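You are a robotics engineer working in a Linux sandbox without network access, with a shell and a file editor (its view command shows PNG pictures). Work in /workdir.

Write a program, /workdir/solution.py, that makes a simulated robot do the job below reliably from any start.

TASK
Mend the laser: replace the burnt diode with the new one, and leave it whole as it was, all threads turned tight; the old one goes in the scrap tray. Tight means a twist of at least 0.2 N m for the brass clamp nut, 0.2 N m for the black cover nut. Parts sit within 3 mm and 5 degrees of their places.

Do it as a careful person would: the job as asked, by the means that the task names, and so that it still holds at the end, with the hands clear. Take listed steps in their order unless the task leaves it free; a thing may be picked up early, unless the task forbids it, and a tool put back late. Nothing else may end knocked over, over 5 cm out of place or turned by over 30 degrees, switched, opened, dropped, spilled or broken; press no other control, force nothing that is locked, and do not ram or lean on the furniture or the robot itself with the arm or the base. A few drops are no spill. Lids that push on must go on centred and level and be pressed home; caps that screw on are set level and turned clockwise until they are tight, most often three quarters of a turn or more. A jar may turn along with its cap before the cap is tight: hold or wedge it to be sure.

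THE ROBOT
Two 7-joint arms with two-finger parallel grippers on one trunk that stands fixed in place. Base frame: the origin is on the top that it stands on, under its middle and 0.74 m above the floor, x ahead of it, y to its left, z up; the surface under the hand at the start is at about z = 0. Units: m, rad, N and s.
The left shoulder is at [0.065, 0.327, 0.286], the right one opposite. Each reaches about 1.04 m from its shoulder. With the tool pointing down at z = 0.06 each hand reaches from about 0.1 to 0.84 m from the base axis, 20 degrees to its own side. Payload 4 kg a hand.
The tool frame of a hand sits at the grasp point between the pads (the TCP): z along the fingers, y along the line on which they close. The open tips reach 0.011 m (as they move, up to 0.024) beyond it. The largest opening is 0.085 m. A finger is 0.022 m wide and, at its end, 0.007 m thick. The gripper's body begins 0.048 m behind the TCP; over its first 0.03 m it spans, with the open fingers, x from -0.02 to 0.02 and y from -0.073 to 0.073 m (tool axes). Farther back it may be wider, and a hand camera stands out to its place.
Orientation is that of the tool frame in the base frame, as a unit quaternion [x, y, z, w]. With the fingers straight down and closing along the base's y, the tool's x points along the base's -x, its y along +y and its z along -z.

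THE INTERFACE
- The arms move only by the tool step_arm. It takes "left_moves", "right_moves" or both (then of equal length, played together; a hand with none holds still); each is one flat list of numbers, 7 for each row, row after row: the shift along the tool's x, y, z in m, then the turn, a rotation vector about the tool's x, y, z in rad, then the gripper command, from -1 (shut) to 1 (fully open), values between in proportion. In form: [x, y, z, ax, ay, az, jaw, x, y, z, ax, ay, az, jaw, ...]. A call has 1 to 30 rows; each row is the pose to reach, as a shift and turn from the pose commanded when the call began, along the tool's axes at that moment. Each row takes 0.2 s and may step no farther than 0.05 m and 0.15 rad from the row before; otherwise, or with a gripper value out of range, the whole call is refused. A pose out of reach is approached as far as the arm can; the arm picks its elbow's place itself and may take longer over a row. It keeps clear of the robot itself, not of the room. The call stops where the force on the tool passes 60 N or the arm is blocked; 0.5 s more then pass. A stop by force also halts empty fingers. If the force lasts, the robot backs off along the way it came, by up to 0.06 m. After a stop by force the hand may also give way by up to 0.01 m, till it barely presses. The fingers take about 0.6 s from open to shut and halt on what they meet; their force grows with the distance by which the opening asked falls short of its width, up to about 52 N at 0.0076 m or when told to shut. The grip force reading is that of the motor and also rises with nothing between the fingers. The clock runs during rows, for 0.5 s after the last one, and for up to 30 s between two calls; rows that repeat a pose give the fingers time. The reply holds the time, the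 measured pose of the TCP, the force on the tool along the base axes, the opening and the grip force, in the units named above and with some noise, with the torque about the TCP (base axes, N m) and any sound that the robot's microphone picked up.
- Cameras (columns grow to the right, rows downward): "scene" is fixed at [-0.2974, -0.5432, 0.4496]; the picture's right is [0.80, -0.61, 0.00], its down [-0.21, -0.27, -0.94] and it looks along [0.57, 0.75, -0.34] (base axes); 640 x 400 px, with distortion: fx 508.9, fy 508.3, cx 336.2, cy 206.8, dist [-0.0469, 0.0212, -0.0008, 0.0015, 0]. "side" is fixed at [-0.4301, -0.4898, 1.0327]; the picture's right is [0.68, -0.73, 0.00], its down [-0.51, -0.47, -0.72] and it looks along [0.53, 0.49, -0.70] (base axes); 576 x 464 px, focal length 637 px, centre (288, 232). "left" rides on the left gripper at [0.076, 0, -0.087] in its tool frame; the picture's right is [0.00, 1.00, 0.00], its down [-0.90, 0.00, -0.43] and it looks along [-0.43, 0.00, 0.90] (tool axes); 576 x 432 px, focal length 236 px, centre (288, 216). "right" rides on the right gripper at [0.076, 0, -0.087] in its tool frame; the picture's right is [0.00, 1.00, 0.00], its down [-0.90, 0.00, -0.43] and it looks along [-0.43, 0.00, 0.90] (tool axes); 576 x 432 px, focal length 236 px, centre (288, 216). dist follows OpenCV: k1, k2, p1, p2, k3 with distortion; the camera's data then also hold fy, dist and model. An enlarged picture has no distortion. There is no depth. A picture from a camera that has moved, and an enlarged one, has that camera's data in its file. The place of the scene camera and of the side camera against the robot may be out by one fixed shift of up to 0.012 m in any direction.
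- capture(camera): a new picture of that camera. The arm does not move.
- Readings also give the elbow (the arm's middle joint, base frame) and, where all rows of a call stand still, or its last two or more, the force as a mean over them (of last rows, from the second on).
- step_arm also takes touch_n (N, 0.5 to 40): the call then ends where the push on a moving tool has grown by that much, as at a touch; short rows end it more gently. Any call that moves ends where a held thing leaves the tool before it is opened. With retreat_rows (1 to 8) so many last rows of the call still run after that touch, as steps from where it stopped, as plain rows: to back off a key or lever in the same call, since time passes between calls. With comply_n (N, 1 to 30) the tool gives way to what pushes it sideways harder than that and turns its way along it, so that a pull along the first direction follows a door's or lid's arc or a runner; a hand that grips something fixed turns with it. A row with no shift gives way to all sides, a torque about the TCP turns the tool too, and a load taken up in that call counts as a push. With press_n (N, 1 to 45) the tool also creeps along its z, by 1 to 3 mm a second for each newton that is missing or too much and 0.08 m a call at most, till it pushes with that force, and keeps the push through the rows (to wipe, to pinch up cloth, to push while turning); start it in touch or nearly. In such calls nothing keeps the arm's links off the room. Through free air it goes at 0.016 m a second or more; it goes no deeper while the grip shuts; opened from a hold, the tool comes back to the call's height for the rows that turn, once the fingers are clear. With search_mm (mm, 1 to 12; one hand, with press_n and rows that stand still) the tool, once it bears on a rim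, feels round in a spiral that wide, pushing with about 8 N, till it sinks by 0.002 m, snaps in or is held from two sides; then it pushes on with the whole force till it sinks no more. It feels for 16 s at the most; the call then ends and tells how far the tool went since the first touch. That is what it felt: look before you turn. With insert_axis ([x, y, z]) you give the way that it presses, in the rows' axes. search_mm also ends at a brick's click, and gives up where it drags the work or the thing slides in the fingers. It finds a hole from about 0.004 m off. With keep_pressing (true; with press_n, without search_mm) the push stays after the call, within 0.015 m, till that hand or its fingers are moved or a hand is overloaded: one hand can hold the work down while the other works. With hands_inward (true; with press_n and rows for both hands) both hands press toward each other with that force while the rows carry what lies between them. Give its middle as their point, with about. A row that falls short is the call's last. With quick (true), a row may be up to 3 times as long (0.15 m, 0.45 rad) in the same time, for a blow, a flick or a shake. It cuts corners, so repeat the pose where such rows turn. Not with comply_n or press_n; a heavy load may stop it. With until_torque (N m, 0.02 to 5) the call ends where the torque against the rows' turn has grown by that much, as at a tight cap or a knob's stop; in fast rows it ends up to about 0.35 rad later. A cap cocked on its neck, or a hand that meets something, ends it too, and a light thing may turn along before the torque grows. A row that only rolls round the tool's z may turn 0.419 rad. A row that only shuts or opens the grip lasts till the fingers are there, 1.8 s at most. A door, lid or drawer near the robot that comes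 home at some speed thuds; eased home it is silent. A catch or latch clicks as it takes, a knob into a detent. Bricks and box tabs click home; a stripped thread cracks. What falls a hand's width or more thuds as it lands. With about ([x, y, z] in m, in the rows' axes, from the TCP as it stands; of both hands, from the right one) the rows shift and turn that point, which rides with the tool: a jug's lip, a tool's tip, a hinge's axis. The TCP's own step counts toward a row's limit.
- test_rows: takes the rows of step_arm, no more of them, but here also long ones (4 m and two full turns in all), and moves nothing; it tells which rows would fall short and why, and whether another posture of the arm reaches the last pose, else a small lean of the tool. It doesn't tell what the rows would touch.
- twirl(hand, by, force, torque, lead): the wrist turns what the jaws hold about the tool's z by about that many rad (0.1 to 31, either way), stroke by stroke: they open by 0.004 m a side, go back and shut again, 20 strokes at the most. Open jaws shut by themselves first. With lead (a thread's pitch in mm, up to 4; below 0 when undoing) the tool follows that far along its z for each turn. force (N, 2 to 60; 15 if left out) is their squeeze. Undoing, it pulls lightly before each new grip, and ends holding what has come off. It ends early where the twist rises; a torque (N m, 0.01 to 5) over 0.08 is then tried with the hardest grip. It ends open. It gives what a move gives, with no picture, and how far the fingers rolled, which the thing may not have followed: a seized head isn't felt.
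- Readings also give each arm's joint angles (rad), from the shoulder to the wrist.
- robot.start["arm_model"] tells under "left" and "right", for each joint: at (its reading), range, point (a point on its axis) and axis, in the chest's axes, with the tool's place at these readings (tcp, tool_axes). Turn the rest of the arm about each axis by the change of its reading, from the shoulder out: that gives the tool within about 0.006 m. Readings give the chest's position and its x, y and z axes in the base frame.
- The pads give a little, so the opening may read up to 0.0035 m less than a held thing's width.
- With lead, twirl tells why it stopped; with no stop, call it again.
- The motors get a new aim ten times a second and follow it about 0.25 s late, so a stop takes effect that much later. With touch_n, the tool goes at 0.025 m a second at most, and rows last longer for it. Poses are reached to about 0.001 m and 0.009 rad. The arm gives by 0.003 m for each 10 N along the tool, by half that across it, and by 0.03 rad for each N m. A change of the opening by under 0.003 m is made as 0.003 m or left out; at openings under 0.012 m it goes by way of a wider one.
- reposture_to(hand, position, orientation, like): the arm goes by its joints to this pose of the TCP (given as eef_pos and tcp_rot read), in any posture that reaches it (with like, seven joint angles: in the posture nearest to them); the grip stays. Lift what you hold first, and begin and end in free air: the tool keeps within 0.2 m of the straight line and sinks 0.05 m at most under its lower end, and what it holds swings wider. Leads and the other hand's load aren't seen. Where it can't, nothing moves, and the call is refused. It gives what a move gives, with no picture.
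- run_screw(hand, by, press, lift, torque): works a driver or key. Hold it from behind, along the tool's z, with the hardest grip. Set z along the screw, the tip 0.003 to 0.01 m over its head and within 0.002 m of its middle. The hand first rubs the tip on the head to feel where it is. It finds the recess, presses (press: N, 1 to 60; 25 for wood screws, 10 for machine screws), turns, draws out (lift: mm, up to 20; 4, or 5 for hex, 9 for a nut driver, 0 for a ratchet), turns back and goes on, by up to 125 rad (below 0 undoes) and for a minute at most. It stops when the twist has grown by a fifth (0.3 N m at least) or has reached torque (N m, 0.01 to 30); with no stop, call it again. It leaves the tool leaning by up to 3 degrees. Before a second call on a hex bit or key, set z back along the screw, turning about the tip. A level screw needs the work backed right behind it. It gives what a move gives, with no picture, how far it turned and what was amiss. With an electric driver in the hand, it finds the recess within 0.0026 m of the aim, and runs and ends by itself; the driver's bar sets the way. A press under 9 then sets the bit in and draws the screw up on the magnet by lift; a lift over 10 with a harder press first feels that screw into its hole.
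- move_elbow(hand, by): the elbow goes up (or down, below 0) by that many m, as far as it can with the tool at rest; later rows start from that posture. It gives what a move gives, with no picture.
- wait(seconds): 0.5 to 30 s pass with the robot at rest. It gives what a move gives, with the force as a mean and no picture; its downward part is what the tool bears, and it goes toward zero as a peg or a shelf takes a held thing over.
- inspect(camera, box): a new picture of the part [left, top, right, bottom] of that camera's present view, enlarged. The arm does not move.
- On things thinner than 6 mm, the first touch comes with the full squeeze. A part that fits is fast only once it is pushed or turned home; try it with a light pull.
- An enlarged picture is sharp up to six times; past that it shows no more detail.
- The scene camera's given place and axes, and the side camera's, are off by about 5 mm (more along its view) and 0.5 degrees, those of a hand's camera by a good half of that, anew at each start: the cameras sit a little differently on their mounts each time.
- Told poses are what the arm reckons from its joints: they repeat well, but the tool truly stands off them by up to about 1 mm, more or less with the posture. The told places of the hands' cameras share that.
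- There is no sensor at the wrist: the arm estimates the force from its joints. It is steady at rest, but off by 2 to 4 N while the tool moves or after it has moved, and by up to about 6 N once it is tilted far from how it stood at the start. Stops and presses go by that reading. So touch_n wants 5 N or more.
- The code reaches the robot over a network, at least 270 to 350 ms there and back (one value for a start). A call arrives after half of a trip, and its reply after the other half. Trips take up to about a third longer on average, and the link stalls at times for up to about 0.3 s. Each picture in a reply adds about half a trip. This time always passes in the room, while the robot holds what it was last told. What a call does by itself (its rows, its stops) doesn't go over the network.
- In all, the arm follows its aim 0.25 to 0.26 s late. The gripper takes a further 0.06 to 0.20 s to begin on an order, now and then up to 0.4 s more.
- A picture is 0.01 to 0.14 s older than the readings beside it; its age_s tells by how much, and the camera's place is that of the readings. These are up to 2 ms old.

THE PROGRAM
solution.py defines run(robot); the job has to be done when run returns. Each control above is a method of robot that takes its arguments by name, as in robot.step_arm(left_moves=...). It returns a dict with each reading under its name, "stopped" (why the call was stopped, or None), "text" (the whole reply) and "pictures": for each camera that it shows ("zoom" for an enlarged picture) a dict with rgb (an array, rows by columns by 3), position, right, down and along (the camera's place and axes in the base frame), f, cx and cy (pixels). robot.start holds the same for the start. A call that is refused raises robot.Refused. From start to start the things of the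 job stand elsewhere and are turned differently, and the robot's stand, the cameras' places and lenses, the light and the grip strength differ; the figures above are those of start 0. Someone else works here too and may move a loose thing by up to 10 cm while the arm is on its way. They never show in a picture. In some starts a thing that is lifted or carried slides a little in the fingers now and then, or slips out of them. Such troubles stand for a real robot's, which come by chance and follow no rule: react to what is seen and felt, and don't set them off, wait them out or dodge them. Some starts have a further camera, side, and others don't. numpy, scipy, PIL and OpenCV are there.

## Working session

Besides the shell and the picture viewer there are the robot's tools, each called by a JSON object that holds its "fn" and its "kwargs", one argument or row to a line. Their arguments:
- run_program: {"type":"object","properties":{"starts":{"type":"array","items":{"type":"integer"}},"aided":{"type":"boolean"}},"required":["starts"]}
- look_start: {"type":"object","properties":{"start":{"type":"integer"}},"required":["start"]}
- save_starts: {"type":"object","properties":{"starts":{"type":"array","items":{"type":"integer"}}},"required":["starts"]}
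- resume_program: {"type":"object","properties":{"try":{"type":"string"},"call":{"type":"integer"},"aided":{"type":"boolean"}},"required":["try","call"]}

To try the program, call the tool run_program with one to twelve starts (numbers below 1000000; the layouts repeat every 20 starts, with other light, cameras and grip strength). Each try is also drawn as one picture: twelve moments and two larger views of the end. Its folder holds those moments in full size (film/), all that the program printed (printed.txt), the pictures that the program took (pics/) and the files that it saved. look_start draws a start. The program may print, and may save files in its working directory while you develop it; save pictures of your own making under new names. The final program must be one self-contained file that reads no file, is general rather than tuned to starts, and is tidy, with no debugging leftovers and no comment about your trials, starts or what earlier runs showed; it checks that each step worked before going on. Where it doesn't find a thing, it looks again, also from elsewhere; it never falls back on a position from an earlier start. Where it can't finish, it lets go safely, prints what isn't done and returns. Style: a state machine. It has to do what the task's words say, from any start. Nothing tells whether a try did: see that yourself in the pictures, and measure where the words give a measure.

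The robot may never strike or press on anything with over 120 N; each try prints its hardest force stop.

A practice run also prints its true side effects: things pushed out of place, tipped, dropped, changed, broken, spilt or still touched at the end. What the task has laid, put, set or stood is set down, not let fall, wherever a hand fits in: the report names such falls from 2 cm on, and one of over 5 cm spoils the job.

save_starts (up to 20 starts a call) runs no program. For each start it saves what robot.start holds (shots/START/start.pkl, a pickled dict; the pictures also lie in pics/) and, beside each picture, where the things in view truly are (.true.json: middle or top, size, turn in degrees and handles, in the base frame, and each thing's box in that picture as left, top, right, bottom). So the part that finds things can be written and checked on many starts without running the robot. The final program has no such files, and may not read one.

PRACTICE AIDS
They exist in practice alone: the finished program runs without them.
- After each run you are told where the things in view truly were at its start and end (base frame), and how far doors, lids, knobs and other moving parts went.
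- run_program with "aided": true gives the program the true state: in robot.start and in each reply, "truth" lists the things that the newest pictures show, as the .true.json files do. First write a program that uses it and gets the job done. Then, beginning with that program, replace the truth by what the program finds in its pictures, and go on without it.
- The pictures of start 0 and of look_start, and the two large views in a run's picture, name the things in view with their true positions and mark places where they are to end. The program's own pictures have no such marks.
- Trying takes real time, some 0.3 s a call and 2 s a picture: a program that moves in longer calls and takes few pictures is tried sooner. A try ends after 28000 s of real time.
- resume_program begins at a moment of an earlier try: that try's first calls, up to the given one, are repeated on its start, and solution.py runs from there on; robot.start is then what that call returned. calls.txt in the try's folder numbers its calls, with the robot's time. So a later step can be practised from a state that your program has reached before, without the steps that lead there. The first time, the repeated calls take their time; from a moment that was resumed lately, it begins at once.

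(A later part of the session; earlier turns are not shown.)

```bash
cd /workdir && cat src/c_view.py
```

```text
# ------------------------------------------------------------------ vision

FOCAL, PICTURE = 236.3, np.array([576, 432])


class View:
    """A picture of the hand camera, with the poses of the camera and the tool."""

    def __init__(self, picture, opening, mount):
        self.rgb = np.asarray(picture["rgb"], np.float32)
        self.focal = picture["f"]
        self.centre = np.array([picture["cx"], picture["cy"]]) - 0.5
        self.told = np.eye(4)
        self.told[:3] = np.column_stack([picture[key] for key in ("right", "down", "along", "position")])
        self.tool, self.opening = self.told @ inverse(CAMERA), opening
        self.blurred = {}
        self.remount(mount)

    def remount(self, mount):
        """Apply the measured error of the camera's mounting."""
        self.camera = self.told @ mount
        self.eye = self.camera[:3, 3]
        self.clear = np.zeros(self.rgb.shape[:2], np.uint8)
        self.clear[3:-3, 3:-3] = 1
        for block in finger_blocks(self.opening):
            self.hide(carry(self.tool, block))

    def hide(self, points):
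        """Leave out the part of the picture that these points span."""
        pixels = np.clip(self.project(points), -20000, 20000)
        cv2.fillConvexPoly(self.clear, cv2.convexHull(np.round(pixels).astype(np.int32)), 0)

    def project(self, points, camera=None):
        camera = self.camera if camera is None else camera
        local = (points - camera[:3, 3]) @ camera[:3, :3]
        return self.focal * local[..., :2] / np.maximum(local[..., 2:], 0.004) + self.centre

    def scale(self, point):
        """Pixels per metre at that point."""
        return self.focal / max((point - self.eye) @ self.camera[:3, 2], 0.02)

    def sample(self, pixels, blur=0.0):
        blur = round(blur * 2) / 2
        if blur not in self.blurred:
            self.blurred[blur] = cv2.GaussianBlur(self.rgb, (0, 0), blur) if blur else self.rgb
        return cv2.remap(self.blurred[blur], pixels.astype(np.float32), None, cv2.INTER_LINEAR,
                         borderMode=cv2.BORDER_REPLICATE)

    def sees(self, pixels):
        return cv2.remap(self.clear, pixels.astype(np.float32), None, cv2.INTER_NEAREST) > 0

    def plan(self, points, cell):
        """The colours at a grid of points that are `cell` apart, and which are in sight."""
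        pixels = self.project(points)
        middle = points[points.shape[0] // 2, points.shape[1] // 2]
        return self.sample(pixels, min(0.4 * cell * self.scale(middle), 6)), self.sees(pixels)

    def match(self, edges, reach):
        """Find the picture's edge next to each model point, within `reach` of it.

        Gives the points that are in sight, the edges' normals, the pixels found,
        their weights and the reach in pixels."""
        pixels = self.project(edges[:, :3])
        along = self.project(edges[:, :3] + 1e-4 * edges[:, 3:]) - pixels
        along /= np.linalg.norm(along, axis=1, keepdims=True) + 1e-12
        normal = along[:, ::-1] * (1, -1)
        span = max(reach * self.scale(edges[:, :3].mean(axis=0)), 1.5)
        step = max(span / 8, 0.5)
        offsets = np.arange(-round(span / step) - 2, round(span / step) + 3) * step
        rays = pixels[:, None] + normal[:, None] * offsets[:, None]
        seen = self.sees(rays[:, [2, len(offsets) // 2, -3]]).all(axis=1)
        blur = max(step, 0.9)
        profile = sum(self.sample(rays + s * blur * along[:, None], blur) for s in (-1.5, 0, 1.5)) / 3
        gain = 8 / np.sqrt(profile.mean(axis=1, keepdims=True) + 8) * blur / step
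        slope = np.linalg.norm((profile[:, 2:] - profile[:, :-2]) * gain, axis=2)
        left, peak, right = slope[:, :-2], slope[:, 1:-1], slope[:, 2:]
        merit = (peak >= left) * (peak > right) * peak / (peak + 25) * np.exp(-(offsets[2:-2] / span) ** 2)
        rows, best = np.arange(len(edges)), merit.argmax(axis=1)
        left, peak, right = left[rows, best], peak[rows, best], right[rows, best]
        fine = np.clip((right - left) / np.maximum(4 * peak - 2 * left - 2 * right, 1e-6), -0.5, 0.5)
        found = pixels + normal * (offsets[2:-2][best] + fine * step)[:, None]
        weight = np.clip((peak - 3) / 8, 0, 1) * (merit[rows, best] > 0)
        return edges[seen, :3], normal[seen], found[seen], weight[seen], span


def align(shape, views, start, slack, reaches=(0.003, 0.0018, 0.001, 0.0006), mount_slack=None):
    """Fit a shape's edges to the views.

    `shape(eye)` gives the edges seen from a point in the part's frame, and `slack`
    how far each of the six coordinates of `start` may be off, in that frame. With
    `mount_slack`, an error of the camera's mounting is fitted along with them.
    Gives the pose, the share of its edges that were met, and the mounting error."""
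    slack = np.array(list(slack) + list(mount_slack or [0] * 6), float)
    free = np.flatnonzero(slack)
    state = np.zeros(12)

    def poses(values):
        return start @ pose(values[:3], values[3:6]), pose(values[6:9], values[9:])

    def misses(values):
        part, error = poses(values)
        return np.concatenate([
            ((view.project(carry(part, points), view.camera @ error) - found) * normal).sum(axis=1) / span
            for view, (points, normal, found, _, span) in zip(views, matches)])

    for reach in np.repeat(reaches, 2):
        part, error = poses(state)
        matches, total = [], 0
        for view in views:
            seen_as = view.camera @ inverse(view.camera @ error) @ part
            edges = shape(carry(inverse(seen_as), view.eye))
            points, *rest = view.match(moved(seen_as, edges), reach)
            matches.append((carry(inverse(seen_as), points), *rest))
            total += len(edges)
        weight = np.concatenate([match[3] for match in matches])
        if len(weight) < 0.25 * total:
            return start, 0.0, np.eye(4)
        miss = misses(state)
        change = np.column_stack([(misses(state + 1e-5 * np.eye(12)[i]) - miss) / 1e-5 * slack[i] for i in free])
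        offset, step = state[free] / slack[free], np.zeros(len(free))
        for spread in (1.0, 0.5, 0.3, 0.3):
            trust = 4 * weight / (1 + ((miss + change @ step) / spread) ** 2) ** 2
            step = -np.linalg.solve(change.T @ (change * trust[:, None]) + np.eye(len(free)),
                                    change.T @ (trust * miss) + offset)
        state[free] += step * slack[free]
    part, error = poses(state)
    return part, float(np.mean(weight * (np.abs(misses(state)) < 0.6))), error


def search(part, view, around, radius, turns, cell, count=1, allowed=None):
    """The likeliest poses of a part, with their scores, by the directions of its edges and
    the colour of its face. Each is one of the `turns`, set level with a point and within
    `radius` of it, on a cell that is allowed."""
    eye = view.eye - around
    models = [moved(turn, part.edges(carry(inverse(turn), eye))) for turn in turns]
    height = np.median(np.vstack(models)[:, 2])
    middle = round((np.linalg.norm(part.half) + 0.005) / cell)
    points = grid(*around[:2], around[2] + height, radius + (middle + 1) * cell, cell)
    rgb, seen = view.plan(points, cell)
    dx, dy = (cv2.Sobel(np.sqrt(rgb + 8), cv2.CV_32F, *order) for order in ((1, 0), (0, 1)))
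    field = np.dstack([(dx * dx - dy * dy).sum(axis=2), 2 * (dx * dy).sum(axis=2)])
    field *= (seen / (np.linalg.norm(field, axis=2) + 12))[..., None]
    layers = np.dstack([cv2.GaussianBlur(field, (0, 0), 0.8), part.colour(rgb) * seen, teal(rgb) * seen])
    size = (fft.next_fast_len(len(points), True),) * 2
    spectra = fft.rfft2(layers.transpose(2, 0, 1).astype(np.float32), size)
    points = points[middle:-middle, middle:-middle]

    def flat(model):
        """Where points show on the plan, in cells from the middle of the stencil."""
        return (eye + (model - eye) * ((height - eye[2]) / (model[:, 2:] - eye[2])))[:, :2] / cell

    def cells(model):
        return np.clip(np.round(flat(model)).astype(np.int32) + middle, 0, 2 * middle)

    def spot(model):
        """Weighs what lies within an outline against a band around it."""
        inner = cv2.fillConvexPoly(np.zeros((2 * middle + 1,) * 2, np.uint8), cv2.convexHull(cells(model)), 1)
        band = cv2.dilate(inner, np.ones((2 * round(0.004 / cell) + 1,) * 2, np.uint8)) - inner
        return inner / inner.sum() - band / max(band.sum(), 1)

    scores = []
    for turn, edges in zip(turns, models):
        x, y = (flat(edges[:, :3] + 1e-4 * edges[:, 3:]) - flat(edges[:, :3])).T
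        angle = 2 * np.arctan2(y, x)
        stencil = np.zeros((4, 2 * middle + 1, 2 * middle + 1), np.float32)
        for layer, wave in enumerate((np.cos, np.sin)):
            np.add.at(stencil[layer], tuple(cells(edges[:, :3]).T[::-1]), -wave(angle) / len(edges))
        stencil[2] = 0.45 * spot(carry(turn, part.face))
        stencil[3] = -0.4 * spot(edges[:, :3])
        score = fft.irfft2((spectra * fft.rfft2(stencil, size).conj()).sum(axis=0), size)
        scores.append(score[:len(points), :len(points)])
    best, which = np.max(scores, axis=0), np.argmax(scores, axis=0)
    if allowed is not None:
        best[~value_at(allowed, points)] = -1
    poses = []
    for _ in range(count):
        row, column = np.unravel_index(best.argmax(), best.shape)
        frame = shifted(turns[which[row, column]], *points[row, column, :2], around[2])
        poses.append((float(best[row, column]), frame))
        cv2.circle(best, (int(column), int(row)), round(0.02 / cell), -1, -1)
    return poses


def headings(part, cell, span=np.pi):
    """The yaws to try for a part, in a search with that size of cell."""
    step = min(2.5 * cell / part.radius, 0.4 if part.period == 0 else 0.2)
    span = min(span, part.period / 2 or np.pi)
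    return np.linspace(-span, span, 2 * int(np.ceil(span / step)) + 1)


def colours_at(part, view, frame, *options):
    """The colours of a part's patch, as far as it is in sight."""
    pixels = view.project(carry(frame, part.patch(carry(inverse(frame), view.eye), *options)))[None]
    return view.sample(pixels, 1.0)[view.sees(pixels)][None]


def shows_colour(part, view, frame, colour):
    """Whether a picture has that colour where a part would be at that pose."""
    colours = colours_at(part, view, frame)
    return colours.size > 0 and colour(colours).mean() > 0.35


def is_burnt(diode, view, frame):
    """Whether the diode at that pose is brown all over. The new one mirrors what is around it."""
    body = colours_at(diode, view, frame, np.linspace(-0.016, 0.014, 8))[0] + 1
    return bool(np.percentile(body[:, 2] / body[:, 0], 75) < 0.89) if body.size else None


def slack_of(part, shift, rise, tilt, yaw):
    return (shift, shift, rise, *np.multiply((tilt, tilt, yaw), part.freedom))


def recognise(part, view, guess, radius, span):
    """The pose of a part that lies much like a guess, within `radius` and `span` of it, or None."""
    cell = max(part.radius / 36, radius / 60, 0.0005)
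    turns = part.turned(guess, headings(part, cell, span))
    starts = search(part, view, carry(guess, part.middle), radius, turns, cell, 2)
    fits = []
    for slack in (slack_of(part, 0.004, 0.002, 0.01, 0.1), slack_of(part, 0.004, 0.01, 0.15, 0.1)):
        for _, start in starts:
            frame, share, _ = align(part.edges, [view], start, slack)
            if share > 0.62 and shows_colour(part, view, frame, part.colour):
                fits.append((share, frame))
                if share > 0.76:
                    return frame
    return max(fits, key=lambda fit: fit[0])[1] if fits else None


def locate(part, views, around, radius, floor=-1.0):
    """The pose of a part that may lie any way, with its middle within `radius`
    of a point and none of it under a height, or None."""
    cell = max(part.radius / 36, 0.0006)
    slack = slack_of(part, 0.006, 0.006, 0.25, 0.25)
    found, most = None, 0.0
    for attitude, view in itertools.product(part.attitudes, views):
        turns = part.turned(pose(turn=attitude), headings(part, cell))
        (_, start), = search(part, view, around, radius, turns, cell)
        frame, share, _ = align(part.edges, [view], start, slack)
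        if share > 0.45 and len(views) > 1:
            frame, share, _ = align(part.edges, views, frame, slack, (0.004, 0.0025, 0.0015, 0.001, 0.0006))
        evidence = (share - 0.4) * np.sqrt(sum(len(part.edges(carry(inverse(frame), other.eye))) for other in views))
        if (share > 0.55 and evidence > most and shows_colour(part, view, frame, part.colour)
                and carry(frame, part.hull)[:, 2].min() > floor - 0.003):
            found, most = frame, evidence
    return found


def pose_in_hand(part, view, held):
    """The pose of a held part in the tool frame, or None. Between the pads it can slide
    and pitch; the further a pose is from `held`, the better it has to fit the picture."""
    pivot = level(*carry(view.tool, (0, 0, 0.019)), yaw_of(view.tool))
    within = inverse(pivot) @ view.tool @ held

    def shape(eye):
        return moved(within, part.edges(carry(inverse(within), eye)))

    firm = (0.0001 + 0.0005 * part.is_tall, 0.0005, 0.004, 0.006, 0.02, 0.02)
    loose = (0.001, 0.0005, 0.005, 0.01, 0.1, 0.04)
    slides = (0, -0.005, 0.005)
    trials = [(0.02 * (z != 0), pose((0, 0, z)), firm) for z in slides]
    trials += [(0.1, pose((x, 0, z), (0, pitch, 0)), loose)
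               for x in (0, 0.004, -0.004) for pitch in (0, 0.12, -0.12, 0.27, -0.27) for z in slides]
    found, best = None, 0.4
    for doubt, change, slack in trials:
        frame, share, _ = align(shape, [view], pivot @ change, slack)
        if share - doubt > best:
            found, best = inverse(view.tool) @ frame @ within, share - doubt
        if best > 0.78:
            break
    return found
```

```bash
cd /workdir && cat src/d_arm.py; cat src/z_dev.py; cat v/sv.py; cat lg.sh; cat v/ed.py
```

```text
# --------------------------------------------------------------------- arm

OPEN = 0.085
SHOULDER = np.array([0.06, -0.33])
ROLL_LIMIT = 2.85               # of the last joint, with a margin
GIVE = 0.0018                   # the arm yields this much to a light push


class Trouble(Exception):
    """A step did not work; the part has to be looked for again."""


class Arm:
    """One arm, moved by poses in the base frame."""

    def __init__(self, robot, side):
        self.robot, self.side = robot, side
        self.jaw = 1.0
        self.mount = np.eye(4)
        self.read(robot.start)
        self.aim = self.tool

    def read(self, reply):
        self.tool = pose(reply[f"{self.side}_eef_pos"], Rotation.from_quat(reply[f"{self.side}_tcp_rot"]).as_rotvec())
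        self.opening = reply[f"{self.side}_grip_width"]
        self.twist = reply[f"{self.side}_wrist_torque"][2]
        self.joints = reply[f"{self.side}_joint angles"]
        self.wrist = self.joints[6]
        self.stopped = reply.get("stopped")

    def rows(self, path):
        flat, last = [], np.zeros(3)
        for target in path:
            step = inverse(self.aim) @ target
            turn = turn_of(step)
            other = turn * (1 - 2 * np.pi / max(np.linalg.norm(turn), 1e-9))
            last = min(turn, other, key=lambda vector: np.linalg.norm(vector - last))
            flat += [*step[:3, 3], *last, self.jaw]
        return {f"{self.side}_moves": [float(value) for value in flat]}

    def play(self, path, **options):
        """Run through these poses, a row each. False if the arm was stopped."""
        self.read(self.robot.step_arm(**self.rows(path), **options))
        self.aim = self.tool if self.stopped else path[-1]
        return not self.stopped

    def spins(self, targets):
        """For each leg, the turn about the vertical that keeps the last joint in its range."""
        wrist = self.wrist
        for start, end in zip([self.aim] + targets, targets):
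            (x0, y0), (x1, y1) = start[:2, 3] - SHOULDER, end[:2, 3] - SHOULDER
            swing = wrap(np.arctan2(y1, x1) - np.arctan2(y0, x0))
            spin = wrap(yaw_of(end) - yaw_of(start))
            if abs(spin) > 0.3 and self.side == "right":
                spin = wrap(wrist + spin - swing) - wrist + swing
            wrist += spin - swing
            yield start, end, spin

    def path(self, targets, stride, turn_stride):
        path = []
        for start, end, spin in self.spins(targets):
            turn = abs(spin) + gap(level(0, 0, 0, spin) @ start, end)[1]
            count = int(max(gap(start, end)[0] / stride, turn / turn_stride) + 0.999)
            path += [blend(start, end, (i + 1) / count, spin) for i in range(count)]
        return path or targets[-1:]

    def go(self, *targets, stride=0.03, **options):
        """Move straight from pose to pose through free air. False if it did not get there."""
        path = self.path(list(targets), stride, 0.12)
        for first in range(0, len(path), 24):
            if not self.play(path[first:first + 24], **options):
                return False
        if 0.003 < gap(self.aim, self.tool)[0] < 0.02:
            self.play([self.aim], **options)
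        distance, angle = gap(self.aim, self.tool)
        self.aim = blend(self.aim, self.tool, 0.4 if distance < 0.0015 and angle < 0.012 else 1.0)
        return distance < 0.004 and angle < 0.03

    def must_go(self, *targets, **options):
        if not self.go(*targets, **options):
            raise Trouble(self.stopped or "a pose was out of reach")

    def reposture(self, target, like):
        """Go to a pose with joint angles like these, or else as the arm stands."""
        try:
            self.read(self.robot.reposture_to(hand=self.side, position=target[:3, 3].tolist(), like=like,
                                              orientation=Rotation.from_matrix(target[:3, :3]).as_quat().tolist()))
            self.aim = self.tool
        except self.robot.Refused:
            self.go(target)

    def settle(self, target, point=(0, 0, 0.024), within=0.0004):
        """Go to a pose, until that point of the tool is over its place."""
        for _ in range(5):
            self.must_go(target)
            if np.linalg.norm((carry(self.tool, point) - carry(target, point))[:2]) < within:
                break

    def rows_in_reach(self, path):
        text = self.robot.test_rows(**self.rows(path))["text"]
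        short = re.search(r"short\D*(\d+)", text)
        return int(short.group(1)) - 1 if short else len(path)

    def can_go(self, *targets):
        path = self.path(list(targets), 0.15, 0.6)
        return self.rows_in_reach(path) == len(path)

    def sink(self, target, beyond=0.003):
        """Lower the tool step by step until it bears on something, to `beyond` under
        a pose at most, and ease the push. Gives its height over that pose."""
        while self.aim[2, 3] > target[2, 3] - beyond and self.tool[2, 3] - self.aim[2, 3] < GIVE:
            if not self.play([at_height(target, self.aim[2, 3] - 0.0015)]):
                raise Trouble(self.stopped)
        height = self.tool[2, 3]
        self.play([at_height(target, height - 0.0005)])
        return height - target[2, 3]

    def set_opening(self, opening):
        self.jaw = 2 * opening / OPEN - 1
        self.play([self.aim])

    def roll(self, angle, rise=0.0, rate=0.4, **options):
        """Turn the tool clockwise about its axis as seen from above. Gives the angle turned."""
        count = int(abs(angle) / rate) + 1
        start, before = self.aim, yaw_of(self.tool)
        wrist = self.wrist
        self.play([start @ pose((0, 0, -rise * share), (0, 0, angle * share))
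                   for share in np.arange(1, count + 1) / count], **options)
        rough = wrist - self.wrist if self.stopped else angle
        return rough + wrap(before - yaw_of(self.tool) - rough)

    def roll_range(self, target):
        """How far the tool can roll either way at a pose, and still rise from there."""
        limits = []
        for way in (-1, 1):
            angles = way * np.arange(0, ROLL_LIMIT + way * self.wrist, 0.22)[:29]
            count = self.rows_in_reach([target @ pose((0, 0, -0.035 * (row % 2)), (0, 0, angle))
                                        for row, angle in enumerate(angles)])
            limits.append(angles[-1] if count == len(angles) else angles[max(count - 2, 0)])
        return limits

    def steady_twist(self):
        """The twist about the vertical, as a mean of several readings at rest."""
        twists = []
        for _ in range(4):
            self.play([self.aim])
            twists.append(self.twist)
        return np.mean(twists)

    def look(self, point=None, radius=0.0):
        """A picture, enlarged to show `radius` around a point if one is given."""
        if point is not None:
            local = carry(inverse(self.tool @ CAMERA @ self.mount), point)
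            half = max(FOCAL * radius / max(local[2], 0.02), 36) * PICTURE / PICTURE[1]
            if half[1] < PICTURE[1] / 2:
                middle = np.clip(FOCAL * local[:2] / local[2] + PICTURE / 2, half, PICTURE - half)
                box = [int(round(value)) for value in (*(middle - half), *(middle + half))]
                picture = self.robot.inspect(camera=self.side, box=box)["pictures"]["zoom"]
                return View(picture, self.opening, self.mount)
        return View(self.robot.capture(camera=self.side)["pictures"][self.side], self.opening, self.mount)



# ======== development hooks
import pickle, os, time, sys, traceback
np.set_printoptions(precision=4, suppress=True, linewidth=200)
DEV = dict(n=0, job=None, truth={}, t=0.0, state='', call=0)
def _fmt(T): return f"({T[0,3]*1000:.1f},{T[1,3]*1000:.1f},{T[2,3]*1000:.1f}|y{yaw_of(T)/DEG:.1f} t{tilt_of(T)/DEG:.1f})"
_log = open('log.txt', 'w', buffering=1)
def LOG(*a): print(f"[{DEV['call']} {DEV['t']:.0f}]", *a, file=_log)
_print = print
def print(*a, **k):
    _print(*a, **k)
    if 'file' not in k: LOG('PRINT', *a)
class _Robot:
    def __init__(s, r): s._r = r; s.start = r.start; s.Refused = r.Refused
    def __getattr__(s, name):
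        def call(**kw):
            DEV['call'] += 1
            try: o = getattr(s._r, name)(**kw)
            except s.Refused as e:
                LOG('REFUSED', name, e); raise
            DEV['t'] = o.get('time_s', DEV['t']); DEV['o'] = o if 'right_eef_pos' in o else DEV.get('o')
            if name == 'test_rows' and 'short' in o['text']: LOG('    test', o['text'][:170].replace('right hand would fall short: ', ''))
            if o.get('stopped'): LOG('    stop', o['stopped'].replace('(right hand): ', '').replace('stopped in ', '')[:60], o.get('right_eef_pos'), 'w', o.get('right_grip_width'), o.get('right_ft_force'), o.get('right_wrist_torque'))
            if 'sound' in o['text'].lower() or 'microph' in o['text'].lower(): LOG('    SOUND', [l for l in o['text'].split('\n') if 'sound' in l.lower() or 'microph' in l.lower()])
            if 'truth' in o and o.get('pictures'): DEV['truth'] = o['truth']
            return o
        return call
_look = Arm.look
def look(self, point=None, radius=0.0):
    v = _look(self, point, radius); DEV['n'] += 1; v.n = DEV['n']; j = DEV['job']
    os.makedirs('views', exist_ok=True)
    pic = dict(f=v.focal, cx=v.centre[0] + .5, cy=v.centre[1] + .5, right=v.told[:3, 0], down=v.told[:3, 1], along=v.told[:3, 2], position=v.told[:3, 3])
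    pickle.dump(dict(pic=pic, jpg=cv2.imencode('.png', v.rgb.astype(np.uint8))[1], opening=v.opening, mount=self.mount, state=DEV['state'], truth=DEV['truth'], laser=j.laser,
                     part=[k for k, p in j.parts.items() if p is j.part], held=j.held, places={k: p.place for k, p in j.parts.items()}), open(f"views/{v.n:03d}.pkl", 'wb'))
    return v
Arm.look = look
_align = align
def align(*a, **k):
    r = _align(*a, **k); DEV.setdefault('shares', []).append(round(r[1], 2)); return r
def _near(part, T):
    names = {'red cover': 'red laser cover', 'heat shield': 'copper heat shield', 'clamp bar': 'green clamp bar', 'new diode': 'diode'}
    c = [t for t in DEV['truth'] if t['name'] == names.get(part.name, part.name) and 'centre' in t]
    if not c: return ''
    t = min(c, key=lambda t: np.linalg.norm(np.array(t['centre'][:2]) - T[:2, 3])); return f"truth {t['centre']} {t.get('yaw')} {t.get('tilt')}"
_recognise = recognise
def recognise(part, view, guess, *a, **k):
    DEV['shares'] = []; r = _recognise(part, view, guess, *a, **k); j = DEV['job']
    off = ''
    if r is not None and part.home is not None and gap(r, part.home)[0] < 0.02: off = 'off' + _fmt(inverse(part.home) @ r)
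    LOG(f"  see#{view.n}", part.name, 'None guess ' + _fmt(guess) if r is None else _fmt(r), off, DEV['shares'], _near(part, guess if r is None else r)); return r
_locate = locate
def locate(part, views, around, *a, **k):
    DEV['shares'] = []; t = time.process_time(); r = _locate(part, views, around, *a, **k)
    LOG(f"  locate#{[v.n for v in views]}", part.name, f'None {around * 1000}' if r is None else _fmt(r) + f' up {r[2,:3].round(2)} mid {(carry(r, part.middle)*1000).round(1)}', 'max', max(DEV['shares'] or [0]), f'{time.process_time()-t:.1f}s', _near(part, pose(around) if r is None else r)); return r
_cg = Job.choose_grip
def choose_grip(self):
    t = time.process_time(); g = _cg(self); p = self.part
    LOG('  grip', _fmt(g.tool), f'lean {np.arcsin(g.tool[2,0])/DEG:.0f} w {g.width} o {g.opening:.4f} mountable {p.can_mount(g.held)} put {best_put(p, g.held, g.width)[0]:.2f} {time.process_time()-t:.1f}s'); return g
Job.choose_grip = choose_grip
_sd = Job.set_down
def set_down(self, frame, tool):
    r = _sd(self, frame, tool); LOG('  set_down', _fmt(frame), r, 'sure', self.sure, 'tool', _fmt(self.arm.tool), 'place', _fmt(self.part.place), 'q', DEV['o']['right_joint angles']); return r
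Job.set_down = set_down
_stw = Arm.steady_twist
def steady_twist(self):
    r = _stw(self); LOG(f"  steady {r:.3f}"); return r
Arm.steady_twist = steady_twist
_tt = Job.turn_tight
def turn_tight(self, grip):
    r = _tt(self, grip); LOG(f"  TURN_TIGHT {r:.3f}"); return r
Job.turn_tight = turn_tight
_pih = pose_in_hand
def pose_in_hand(part, view, held):
    DEV['shares'] = []; r = _pih(part, view, held)
    LOG(f"  held#{view.n}", part.name, None if r is None else 'change' + _fmt(inverse(held) @ r) + ' vs nominal' + _fmt(part.grip @ r), DEV['shares'][:8], 'w', view.opening); return r
_sink = Arm.sink
def sink(self, target, *a):
    r = _sink(self, target, *a); LOG(f"  sink {r*1000:.1f} lateral", (self.tool - target)[:2, 3] * 1000, DEV['o']['right_ft_force']); return r
Arm.sink = sink
_roll = Arm.roll
def roll(self, angle, *a, **k):
    r = _roll(self, angle, *a, **k); o = DEV['o']
    if self.jaw < -0.9: LOG(f"    roll {angle:.2f}->{r:.2f} z {self.tool[2,3]*1000:.1f} aim {self.aim[2,3]*1000:.1f} w {self.opening} tw {self.twist} q7 {self.wrist}", o['right_ft_force'], 'elb', o['right_elbow'][2])
    return r
Arm.roll = roll
_st = Job.standing
def standing(self):
    DEV['shares'] = []; r = _st(self); LOG('  standing', _fmt(r), 'moved', (r - self.part.place)[:3, 3] * 1000, DEV['shares']); return r
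Job.standing = standing
_co = Job.comes_off
def comes_off(self):
    z = self.arm.tool[2, 3]; r = _co(self); LOG(f"    pull {(self.arm.tool[2,3]-z)*1000:.1f}", DEV['o']['right_ft_force'][2], r); return r
Job.comes_off = comes_off
def _wrap_state(name):
    f = getattr(Job, name)
    def g(self):
        DEV['state'] = name; LOG(name.upper(), self.part.name if self.part else '', 'at', _fmt(self.arm.tool), 'w', self.arm.opening)
        if name == DEV.get('stop_at'): self.todo = []; return State.DONE
        os.makedirs('states', exist_ok=True); snap = dict(vars(self)); snap.pop('robot'); a = snap.pop('arm'); snap['part'] = [k for k, p in self.parts.items() if p is self.part]
        snap['parts'] = {k: (p.home, p.place) for k, p in self.parts.items()}; snap['views'] = []; snap['grip'] = self.grip and tuple(self.grip); snap['bench'] = vars(self.bench); snap['goal'] = self.goal and self.goal.name; snap['todo'] = len(self.todo)
        pickle.dump((name, snap, a.aim, a.jaw, a.mount), open(f"states/{DEV['call']:04d}{name}.pkl", 'wb'))
        r = f(self)
        if name == 'clear': LOG('  left', DEV['o']['left_joint angles'], DEV['o']['left_elbow'], DEV['o']['left_eef_pos'])
        if name == 'calibrate': LOG('  laser', _fmt(self.laser), 'mount', self.arm.mount[:3, 3] * 1000, turn_of(self.arm.mount) / DEG, DEV['shares'][-1], _near(self.parts['cover'], self.laser))
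        return r
    setattr(Job, name, g)
for _s in State:
    if _s is not State.DONE: _wrap_state(_s.name.lower())
def restore(j, path):
    name, snap, j.arm.aim, j.arm.jaw, j.arm.mount = pickle.load(open(path, 'rb'))
    for k, (h, p) in snap.pop('parts').items(): j.parts[k].home, j.parts[k].place = h, p
    vars(j.bench).update(snap.pop('bench')); snap['part'] = j.parts[snap['part'][0]] if snap['part'] else None
    snap['goal'] = snap['goal'] and Goal[snap['goal']]; snap['todo'] = STEPS[len(STEPS) - snap['todo']:]; snap['grip'] = snap['grip'] and Grip(*snap['grip']); vars(j).update(snap)
    Job.clear = lambda self: State[name.upper()]
def run(robot):
    global j
    j = DEV['job'] = Job(_Robot(robot))
    if os.path.exists('/workdir/devcfg.py'): exec(open('/workdir/devcfg.py').read(), globals())
    try: j.run()
    except Exception:
        print(traceback.format_exc()[-900:])
    print('time', DEV['t'], 'calls', DEV['call'], 'pics', DEV['n'], 'cpu', round(time.process_time()))
# sv.py run n n n ... : montage of saved views with model overlay
exec(open('/workdir/v/vz.py').read())
def lv(run,n):
    d=pickle.load(open(f'/workdir/runs/{run}/views/{n:03d}.pkl','rb')); p=d['pic']; p['rgb']=cv2.imdecode(d['jpg'],1)
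    return View(p,d['opening'],d['mount']),d
if __name__=='__main__' and sys.argv[0].endswith('sv.py'):
    ims=[];labs=[];P=make_parts(); run=None
    for a in sys.argv[1:]:
        if 'start' in a: run=a; continue
        v,d=lv(run,int(a)); E=[]
        if d['part'] and os.environ.get('OV'):
            p=P[d['part'][0]]; T=v.tool@d['held'] if d['held'] is not None else d['places'][d['part'][0]]
            E=[placed(p.edges,T,v)]
        ims.append(draw(v,E,mask=False)); labs.append(f"{run[-3:]} #{a} {d['state']}")
    c=min(len(ims),4 if len(ims)>6 or len(ims)==4 else 3); w=int(os.environ.get('W',440))
    mont(ims,'/workdir/v/a.jpg',c,w,w*3//4,labs)
#!/bin/bash
# lg.sh run from_call to_call : compact log
awk -v a=${2:-0} -v b=${3:-99999} '{c=substr($1,2)+0; if(c>=a&&c<=b)print}' runs/$1/log.txt | grep -v "${X:-roll \|pull \|NEXT\|standing}" | sed -e 's/black cover nut/BNUT/;s/brass clamp nut/YNUT/;s/ truth / T/;s/, /,/g;s/ at (/ (/;s/|y-\?0\.0 /|/g' | cut -c1-${C:-170}
def sub(f, a, b, n=1):
    f='/workdir/src/'+f
    s=open(f).read(); assert s.count(a)>=1, (f,a); assert n==0 or s.count(a)==n, (f,a,s.count(a)); open(f,'w').write(s.replace(a,b))
def between(f, a, b, new):
    f='/workdir/src/'+f
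    s=open(f).read(); i=s.index(a); j=s.index(b,i); open(f,'w').write(s[:i]+new+s[j:])
```

```bash
cd /workdir && cat src/b_shapes.py
```

```text
# ------------------------------------------------------------------- parts

BASE, DECK = 0.014, 0.03        # heights of the laser's two plates
LASER_BLOCKS = (
    [box(0.0715, 0.115, BASE), box(0.043, 0.049, DECK), box(0.012, 0.013, 0.032, -0.025, -0.031),
     box(0.004, 0.006, 0.037, -0.025, -0.031), carry(level(0.017, -0.033, 0, -0.5), box(0.014, 0.006, 0.055)),
     drum(0.003, 0.069, -0.011, 0.016), drum(0.006, 0.05, -0.034, 0.016), drum(0.0025, 0.058, -0.034, 0.016)]
    + [drum(radius, top, 0, y) for y in (-0.068, 0.068) for radius, top in ((0.003, 0.122), (0.006, 0.022))]
    + [box(0.013, 0.003, 0.034, 0.018, y) for y in (0.001, 0.031)]
    + [box(0.002, 0.003, 0.043, x, y) for x in (0.007, 0.029) for y in (0.001, 0.031)]
    + [box(0.006, 0.0015, 0.042, 0.018, y) for y in (-0.0115, 0.0435)])
HALF_TURN = level(0, 0, 0, np.pi)


class Part:
    """A thing of the job. Its frame has the laser's axes when it is in place."""
    blocks = ()                 # its body
    face = None                 # points that span what has its colour
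    outline = None              # its edges
    period = np.pi              # the turn after which it looks the same, 0 if round
    freedom = (1, 1, 1)         # which of its axes a turn can be seen about
    attitudes = ((0, 0, 0),)    # the ways it may lie, as rotation vectors, the likeliest first
    upsets = {2: {0: 0, 180: 7.2}}      # for an axis, by its degrees from the vertical: the work to set it right
    grip = None                 # the tool's usual pose in its frame
    width = opening = 0.0       # of the fingers: on it, and on the way to it
    lift = 0.0                  # how far it must rise to come clear of its seat

    def __init__(self, name, colour, seat=None, spare=0.0):
        self.name, self.colour = name, colour
        self.seat = seat        # its place in the laser's frame
        self.spare = spare      # room to be left around it on the bench
        self.home = None        # its pose on the laser
        self.place = None       # its pose as last seen
        self.hull = np.vstack(self.blocks)
        low, high = self.hull.min(axis=0), self.hull.max(axis=0)
        self.middle, self.half, self.foot = (low + high) / 2, (high - low) / 2, low[2]
        self.radius = max(self.half[:2])
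        self.is_tall = self.half[2] > 0.025

    def edges(self, eye):
        """The edges that show from a point in its frame."""
        return self.outline

    def patch(self, eye):
        """Points that show its colour from a point in its frame."""
        return inside(self.face)

    def usual_grips(self):
        """Pairs of its pose and the tool's in its frame, to take it as it stands level."""
        return [(self.place, self.grip), (self.place, self.grip @ HALF_TURN)]

    def pinches(self):
        """Other ways to hold it: its pose, a frame in it that lies between the pads
        with y from one to the other, and the width there."""
        return []

    def can_mount(self, held):
        """Whether it can be put in its seat as it is held."""
        return held[2, 2] < -0.97

    def disorder(self, up):
        """How far it is from lying right when let go with `up` as the vertical in its frame."""
        return sum(np.interp(np.arccos(np.clip(up[..., axis], -1, 1)) / DEG, list(work), list(work.values()))
                   for axis, work in self.upsets.items())

    def spins(self):
        """Its poses, as a round thing, that have their y axis about level."""
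        first = np.arctan2(self.place[2, 1], self.place[2, 0])
        spins = [self.place @ level(0, 0, 0, first + step * 15 * DEG) for step in range(24)]
        return [spin for spin in spins if abs(spin[2, 1]) < 0.2]

    def turned(self, frame, yaws):
        """The poses with its middle at the origin that lie like `frame`, turned by these yaws."""
        if self.period == 0 and abs(frame[2, 2]) > 0.97:
            yaws = (0,)
        return [level(0, 0, 0, yaw) @ shifted(frame, *-carry(frame, self.middle)) for yaw in yaws]


class Cover(Part):
    blocks = (box(0.058, 0.085, 0.089), box(0.007, 0.026, 0.111))
    outline = np.vstack([rectangle(0.116, 0.17, 0.089, step=0.004)]
                        + [rectangle(0.0222, 0.0702, 0.0894, x=x, step=0.004) for x in (-0.036, 0.036)])
    face = outline[:, :3]
    grip, width, opening, lift = downward(0, 0, 0.116, -90 * DEG), 0.014, 0.03, 0.011

    def pinches(self):
        return [(self.place, level(0, 0, 0.099, yaw * DEG), self.width) for yaw in (90, -90)]


class Shield(Part):
    blocks = (box(0.049, 0.055, 0.065), drum(0.01, 0.083))
    outline = np.vstack([rectangle(0.0963, 0.1082, 0.065, step=0.003), circle(0.009, 0.083, count=16)])
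    face = outline[:-16, :3]
    grip, width, opening, lift = downward(0, 0, 0.0905, -105 * DEG), 0.0196, 0.032, 0.009

    def pinches(self):
        return [(self.place, inverse(self.place) @ spin @ level(0, 0, 0.074), self.width) for spin in self.spins()]


class Tray(Part):
    floor = 0.004
    blocks = ([box(0.055, 0.045, floor)] + [box(0.003, 0.045, 0.025, x=x) for x in (-0.052, 0.052)]
              + [box(0.055, 0.003, 0.025, y=y) for y in (-0.042, 0.042)])
    outline = rectangle(0.11, 0.09, 0.025, corner=0.014, step=0.003)
    face = outline[:, :3]


class Nut(Part):
    """A knurled disc on a boss."""
    drums = ((0.0128, 0.005, 0.015), (0.0065, 0.0, 0.005))
    blocks = [drum(radius, top, foot=foot) for radius, foot, top in drums]
    face = blocks[0]
    period, freedom = 0, (1, 1, 0)
    attitudes = [(0, tilt * DEG, 0) for tilt in (0, 90, 180, 35, 62, 120, 150)]
    upsets = {2: {0: 0, 25: 1, 58: 1.8, 66: 3.2, 90: 2.5, 106: 3, 112: 5.6, 180: 5}}
    grip, width, opening, lift = downward(0, 0, 0.0285), 0.0256, 0.035, 0.012

    def edges(self, eye):
        towards, aside = np.arctan2(eye[1], eye[0]), np.hypot(eye[0], eye[1])
        slant = aside / np.linalg.norm(eye)
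        edges = [circle(0.0033, 0.015 * (eye[2] > 0))] if slant < 0.95 else []
        for radius, foot, top in self.drums:
            for z, inner in ((foot, eye[2] < foot), (top, eye[2] > top)):
                edges.append(circle(radius - 0.0003 * inner, z + 0.0004 * (not inner) * np.sign(foot + top - 2 * z),
                                    count=round(radius * 1600), around=towards, span=1.3))
                if inner:
                    edges.append(circle(radius, z, count=round(radius * 2200), around=towards + np.pi, span=1.55))
            if slant > 0.6:
                for x, y in circle(radius, 0, count=2, around=towards, span=2 * np.arccos(radius / aside))[:, :2]:
                    edges.append(line((x, y, foot + 0.001), (x, y, top - 0.001), 0.0008))
        edges = np.vstack(edges)
        sight = edges[:, None, :3] + np.arange(0.001, 0.03, 0.001)[:, None] * eye / np.linalg.norm(eye)
        out, z = np.hypot(sight[..., 0], sight[..., 1]), sight[..., 2]
        hidden = [(out < radius - 0.0004) & (foot + 0.0004 < z) & (z < top - 0.0004)
                  for radius, foot, top in self.drums]
        return edges[~np.any(hidden, axis=(0, 2))]

    def usual_grips(self):
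        return [(level(*self.place[:3, 3], yaw * DEG), self.grip) for yaw in (-90, -135, -45, 180, -10, 90)]

    def pinches(self):
        pinches = [(spin, level(0, 0, 0.01), self.width) for spin in self.spins()]
        if abs(self.place[2, 2]) < 0.3:
            pinches += [(self.place, pose(self.middle, (way * np.pi / 2, 0, 0)), 0.015) for way in (1, -1)]
        return pinches

    def can_mount(self, held):
        return held[2, 2] < -np.cos(4.5 * DEG) and abs(carry(held, (0, 0, 0.01))[0]) < 0.002


class Bar(Part):
    """The clamp bar, alike on both faces; its origin is under the hole for the stud."""
    pin = -0.0231
    blocks = (box(0.034, 0.0078, 0.009, x=0.003),)
    face = blocks[0]
    period = 2 * np.pi
    attitudes = [(roll * DEG, pitch * DEG, 0) for roll, pitch in (
        (0, 0), (90, 0), (40, 0), (-40, 0), (0, 22), (0, -22), (0, 45), (0, -45))]
    upsets = {0: {0: 3.6, 90: 0, 180: 3.6}, 1: {0: 2.5, 38: 3, 45: 1.4, 90: 0, 135: 1.4, 142: 3, 180: 2.5}}
    grip, width, opening, lift = downward(-0.01, 0, 0.026), 0.0157, 0.023, 0.021

    def edges(self, eye):
        if eye[2] < 0.0045:
            flip = pose((0, 0, 0.009), (np.pi, 0, 0))
            return moved(flip, self.edges(carry(flip, eye) + (0, 0, 1e-9)))
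        side, slant = np.sign(eye[1]) * 0.0075, abs(eye[1] / eye[2])
        rails = [(-side, 0.0087), (side, 0.0087)] + [(side, 0.0003)] * int(slant > 0.45)
        edges = [line((start, y, z), (end, y, z), 0.0012)
                 for start, end in ((0.007, 0.036), (-0.017, -0.007)) for y, z in rails[int(slant > 6):]]
        if slant > 0.45:
            y = side * np.sign(0.037 - eye[0])
            edges += [line((x, y, 0.001), (x, y, 0.008), 0.0008) for x, y in ((0.0372, y), (-0.031, 0))]
        if slant < 2.5:
            z = 0.0088 * (eye[0] < 0.037)
            edges += [circle(0.0079, 0.0083, x=self.pin, count=6, around=way * np.pi / 2, span=0.3) for way in (1, -1)]
            edges += [circle(0.0078, 0.0007 if eye[0] < self.pin else 0.0087, x=self.pin, around=np.pi, span=1.19),
                      line((0.0372, -0.006, z), (0.0372, 0.006, z), 0.0008),
                      circle(0.0036, 0.0083), circle(0.0031, 0.0083, x=self.pin)]
        return np.vstack(edges)

    def pinches(self):
        roll, width = (0, self.width) if abs(self.place[2, 1]) < abs(self.place[2, 2]) else (np.pi / 2, 0.009)
        pinches = [(pose((x, 0, 0.0045), (roll, 0, 0)), width) for x in (-0.023, -0.01, 0.003, 0.017, 0.03)]
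        pinches.append((level(*self.middle, np.pi / 2), 0.068))
        return [(self.place, frame @ turn, width) for frame, width in pinches for turn in (np.eye(4), HALF_TURN)]

    def can_mount(self, held):
        return held[2, 2] < -0.98 and abs(held[1, 1]) > 0.98 and abs(inverse(held)[0, 3] + 0.01) < 0.007


class Diode(Part):
    """Its red end lies at +y."""
    along = pose(turn=(-np.pi / 2, 0, 0))
    blocks = (carry(along, drum(0.0081, 0.025, foot=-0.025)),)
    face = carry(along, drum(0.007, 0.025, foot=0.018))
    period, freedom = 2 * np.pi, (1, 0, 1)
    attitudes = [(pitch * DEG, 0, 0) for pitch in (0, 90, 22, -22, 50, -50, -90)]
    upsets = {1: {0: 2.5, 30: 3, 90: 0, 150: 3, 180: 2.5}}
    grip = downward(0, 0, 0, -90 * DEG, 25 * DEG) @ pose((0.0045, 0, -0.021))
    width, opening, lift = 0.0156, 0.024, 0.012

    def edges(self, eye):
        eye = carry(inverse(self.along), eye)
        towards, aside = np.arctan2(eye[1], eye[0]), max(np.hypot(eye[0], eye[1]), 0.02)
        edges = [line((x, y, start), (x, y, end), step)
                 for x, y in circle(0.008, 0, count=2, around=towards, span=2 * np.arccos(0.008 / aside))[:, :2]
                 for start, end, step in ((-0.0232, -0.0186, 0.0007), (-0.018, 0.0165, 0.002), (0.019, 0.024, 0.0005))]
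        for z, radius, count in ((0.025, 0.0074, 16), (0.0182, 0.0078, 14), (-0.0184, 0.008, 14),
                                 (-0.0234, 0.008, 8), (-0.025, 0.0073, 8)):
            beyond = abs(z) > 0.024 and eye[2] / z > 1
            edges.append(circle(radius, z, count=count, around=towards + np.pi * beyond, span=1.1))
        return moved(self.along, np.vstack(edges))

    def patch(self, eye, ys=(0.0198, 0.0215, 0.0232)):
        x, y, _ = carry(inverse(self.along), eye)
        arcs = [circle(0.0078, z, count=5, around=np.arctan2(y, x), span=0.6) for z in ys]
        return carry(self.along, np.vstack(arcs)[:, :3])

    def usual_grips(self):
        return [(self.place, self.grip)]

    def pinches(self):
        rolls = np.arange(6) * 30 * DEG if abs(self.place[2, 1]) > 0.95 else (0,)
        pinches = [(level(0, y, 0, np.pi / 2), self.width) for y in np.arange(-3, 4) * 0.007] + [(np.eye(4), 0.05)]
        return [(self.place @ pose(turn=(0, roll, 0)), frame @ turn, width)
                for roll in rolls for frame, width in pinches for turn in (np.eye(4), HALF_TURN)]

    def can_mount(self, held):
        """The fingers have to go between the prongs of its saddles."""
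        tool = inverse(held)
        lean = np.arctan2(tool[1, 2], -tool[2, 2])
        _, y, z = carry(tool, (-0.011, 0, 0.024))
        return (tool[0, 1] > 0.9 and 0.25 < lean < 0.55 and z < -0.002
                and y + z * np.tan(lean) > -0.0098 and y - z / np.tan(lean) < 0.0098)


def make_parts():
    return dict(
        near_nut=Nut("black cover nut", black, (0, -0.068, 0.103)),
        far_nut=Nut("black cover nut", black, (0, 0.068, 0.103)),
        cover=Cover("red cover", red, (0, 0, BASE)),
        shield=Shield("heat shield", warm, (0, 0, BASE)),
        brass_nut=Nut("brass clamp nut", warm, (-0.011, 0.016, 0.059)),
        bar=Bar("clamp bar", green, (-0.011, 0.016, 0.05)),
        burnt=Diode("burnt diode", red, (0.018, 0.016, 0.042)),
        diode=Diode("new diode", red, (0.018, 0.016, 0.042), spare=0.1),
        tray=Tray("scrap tray", yellow, spare=0.1))
```

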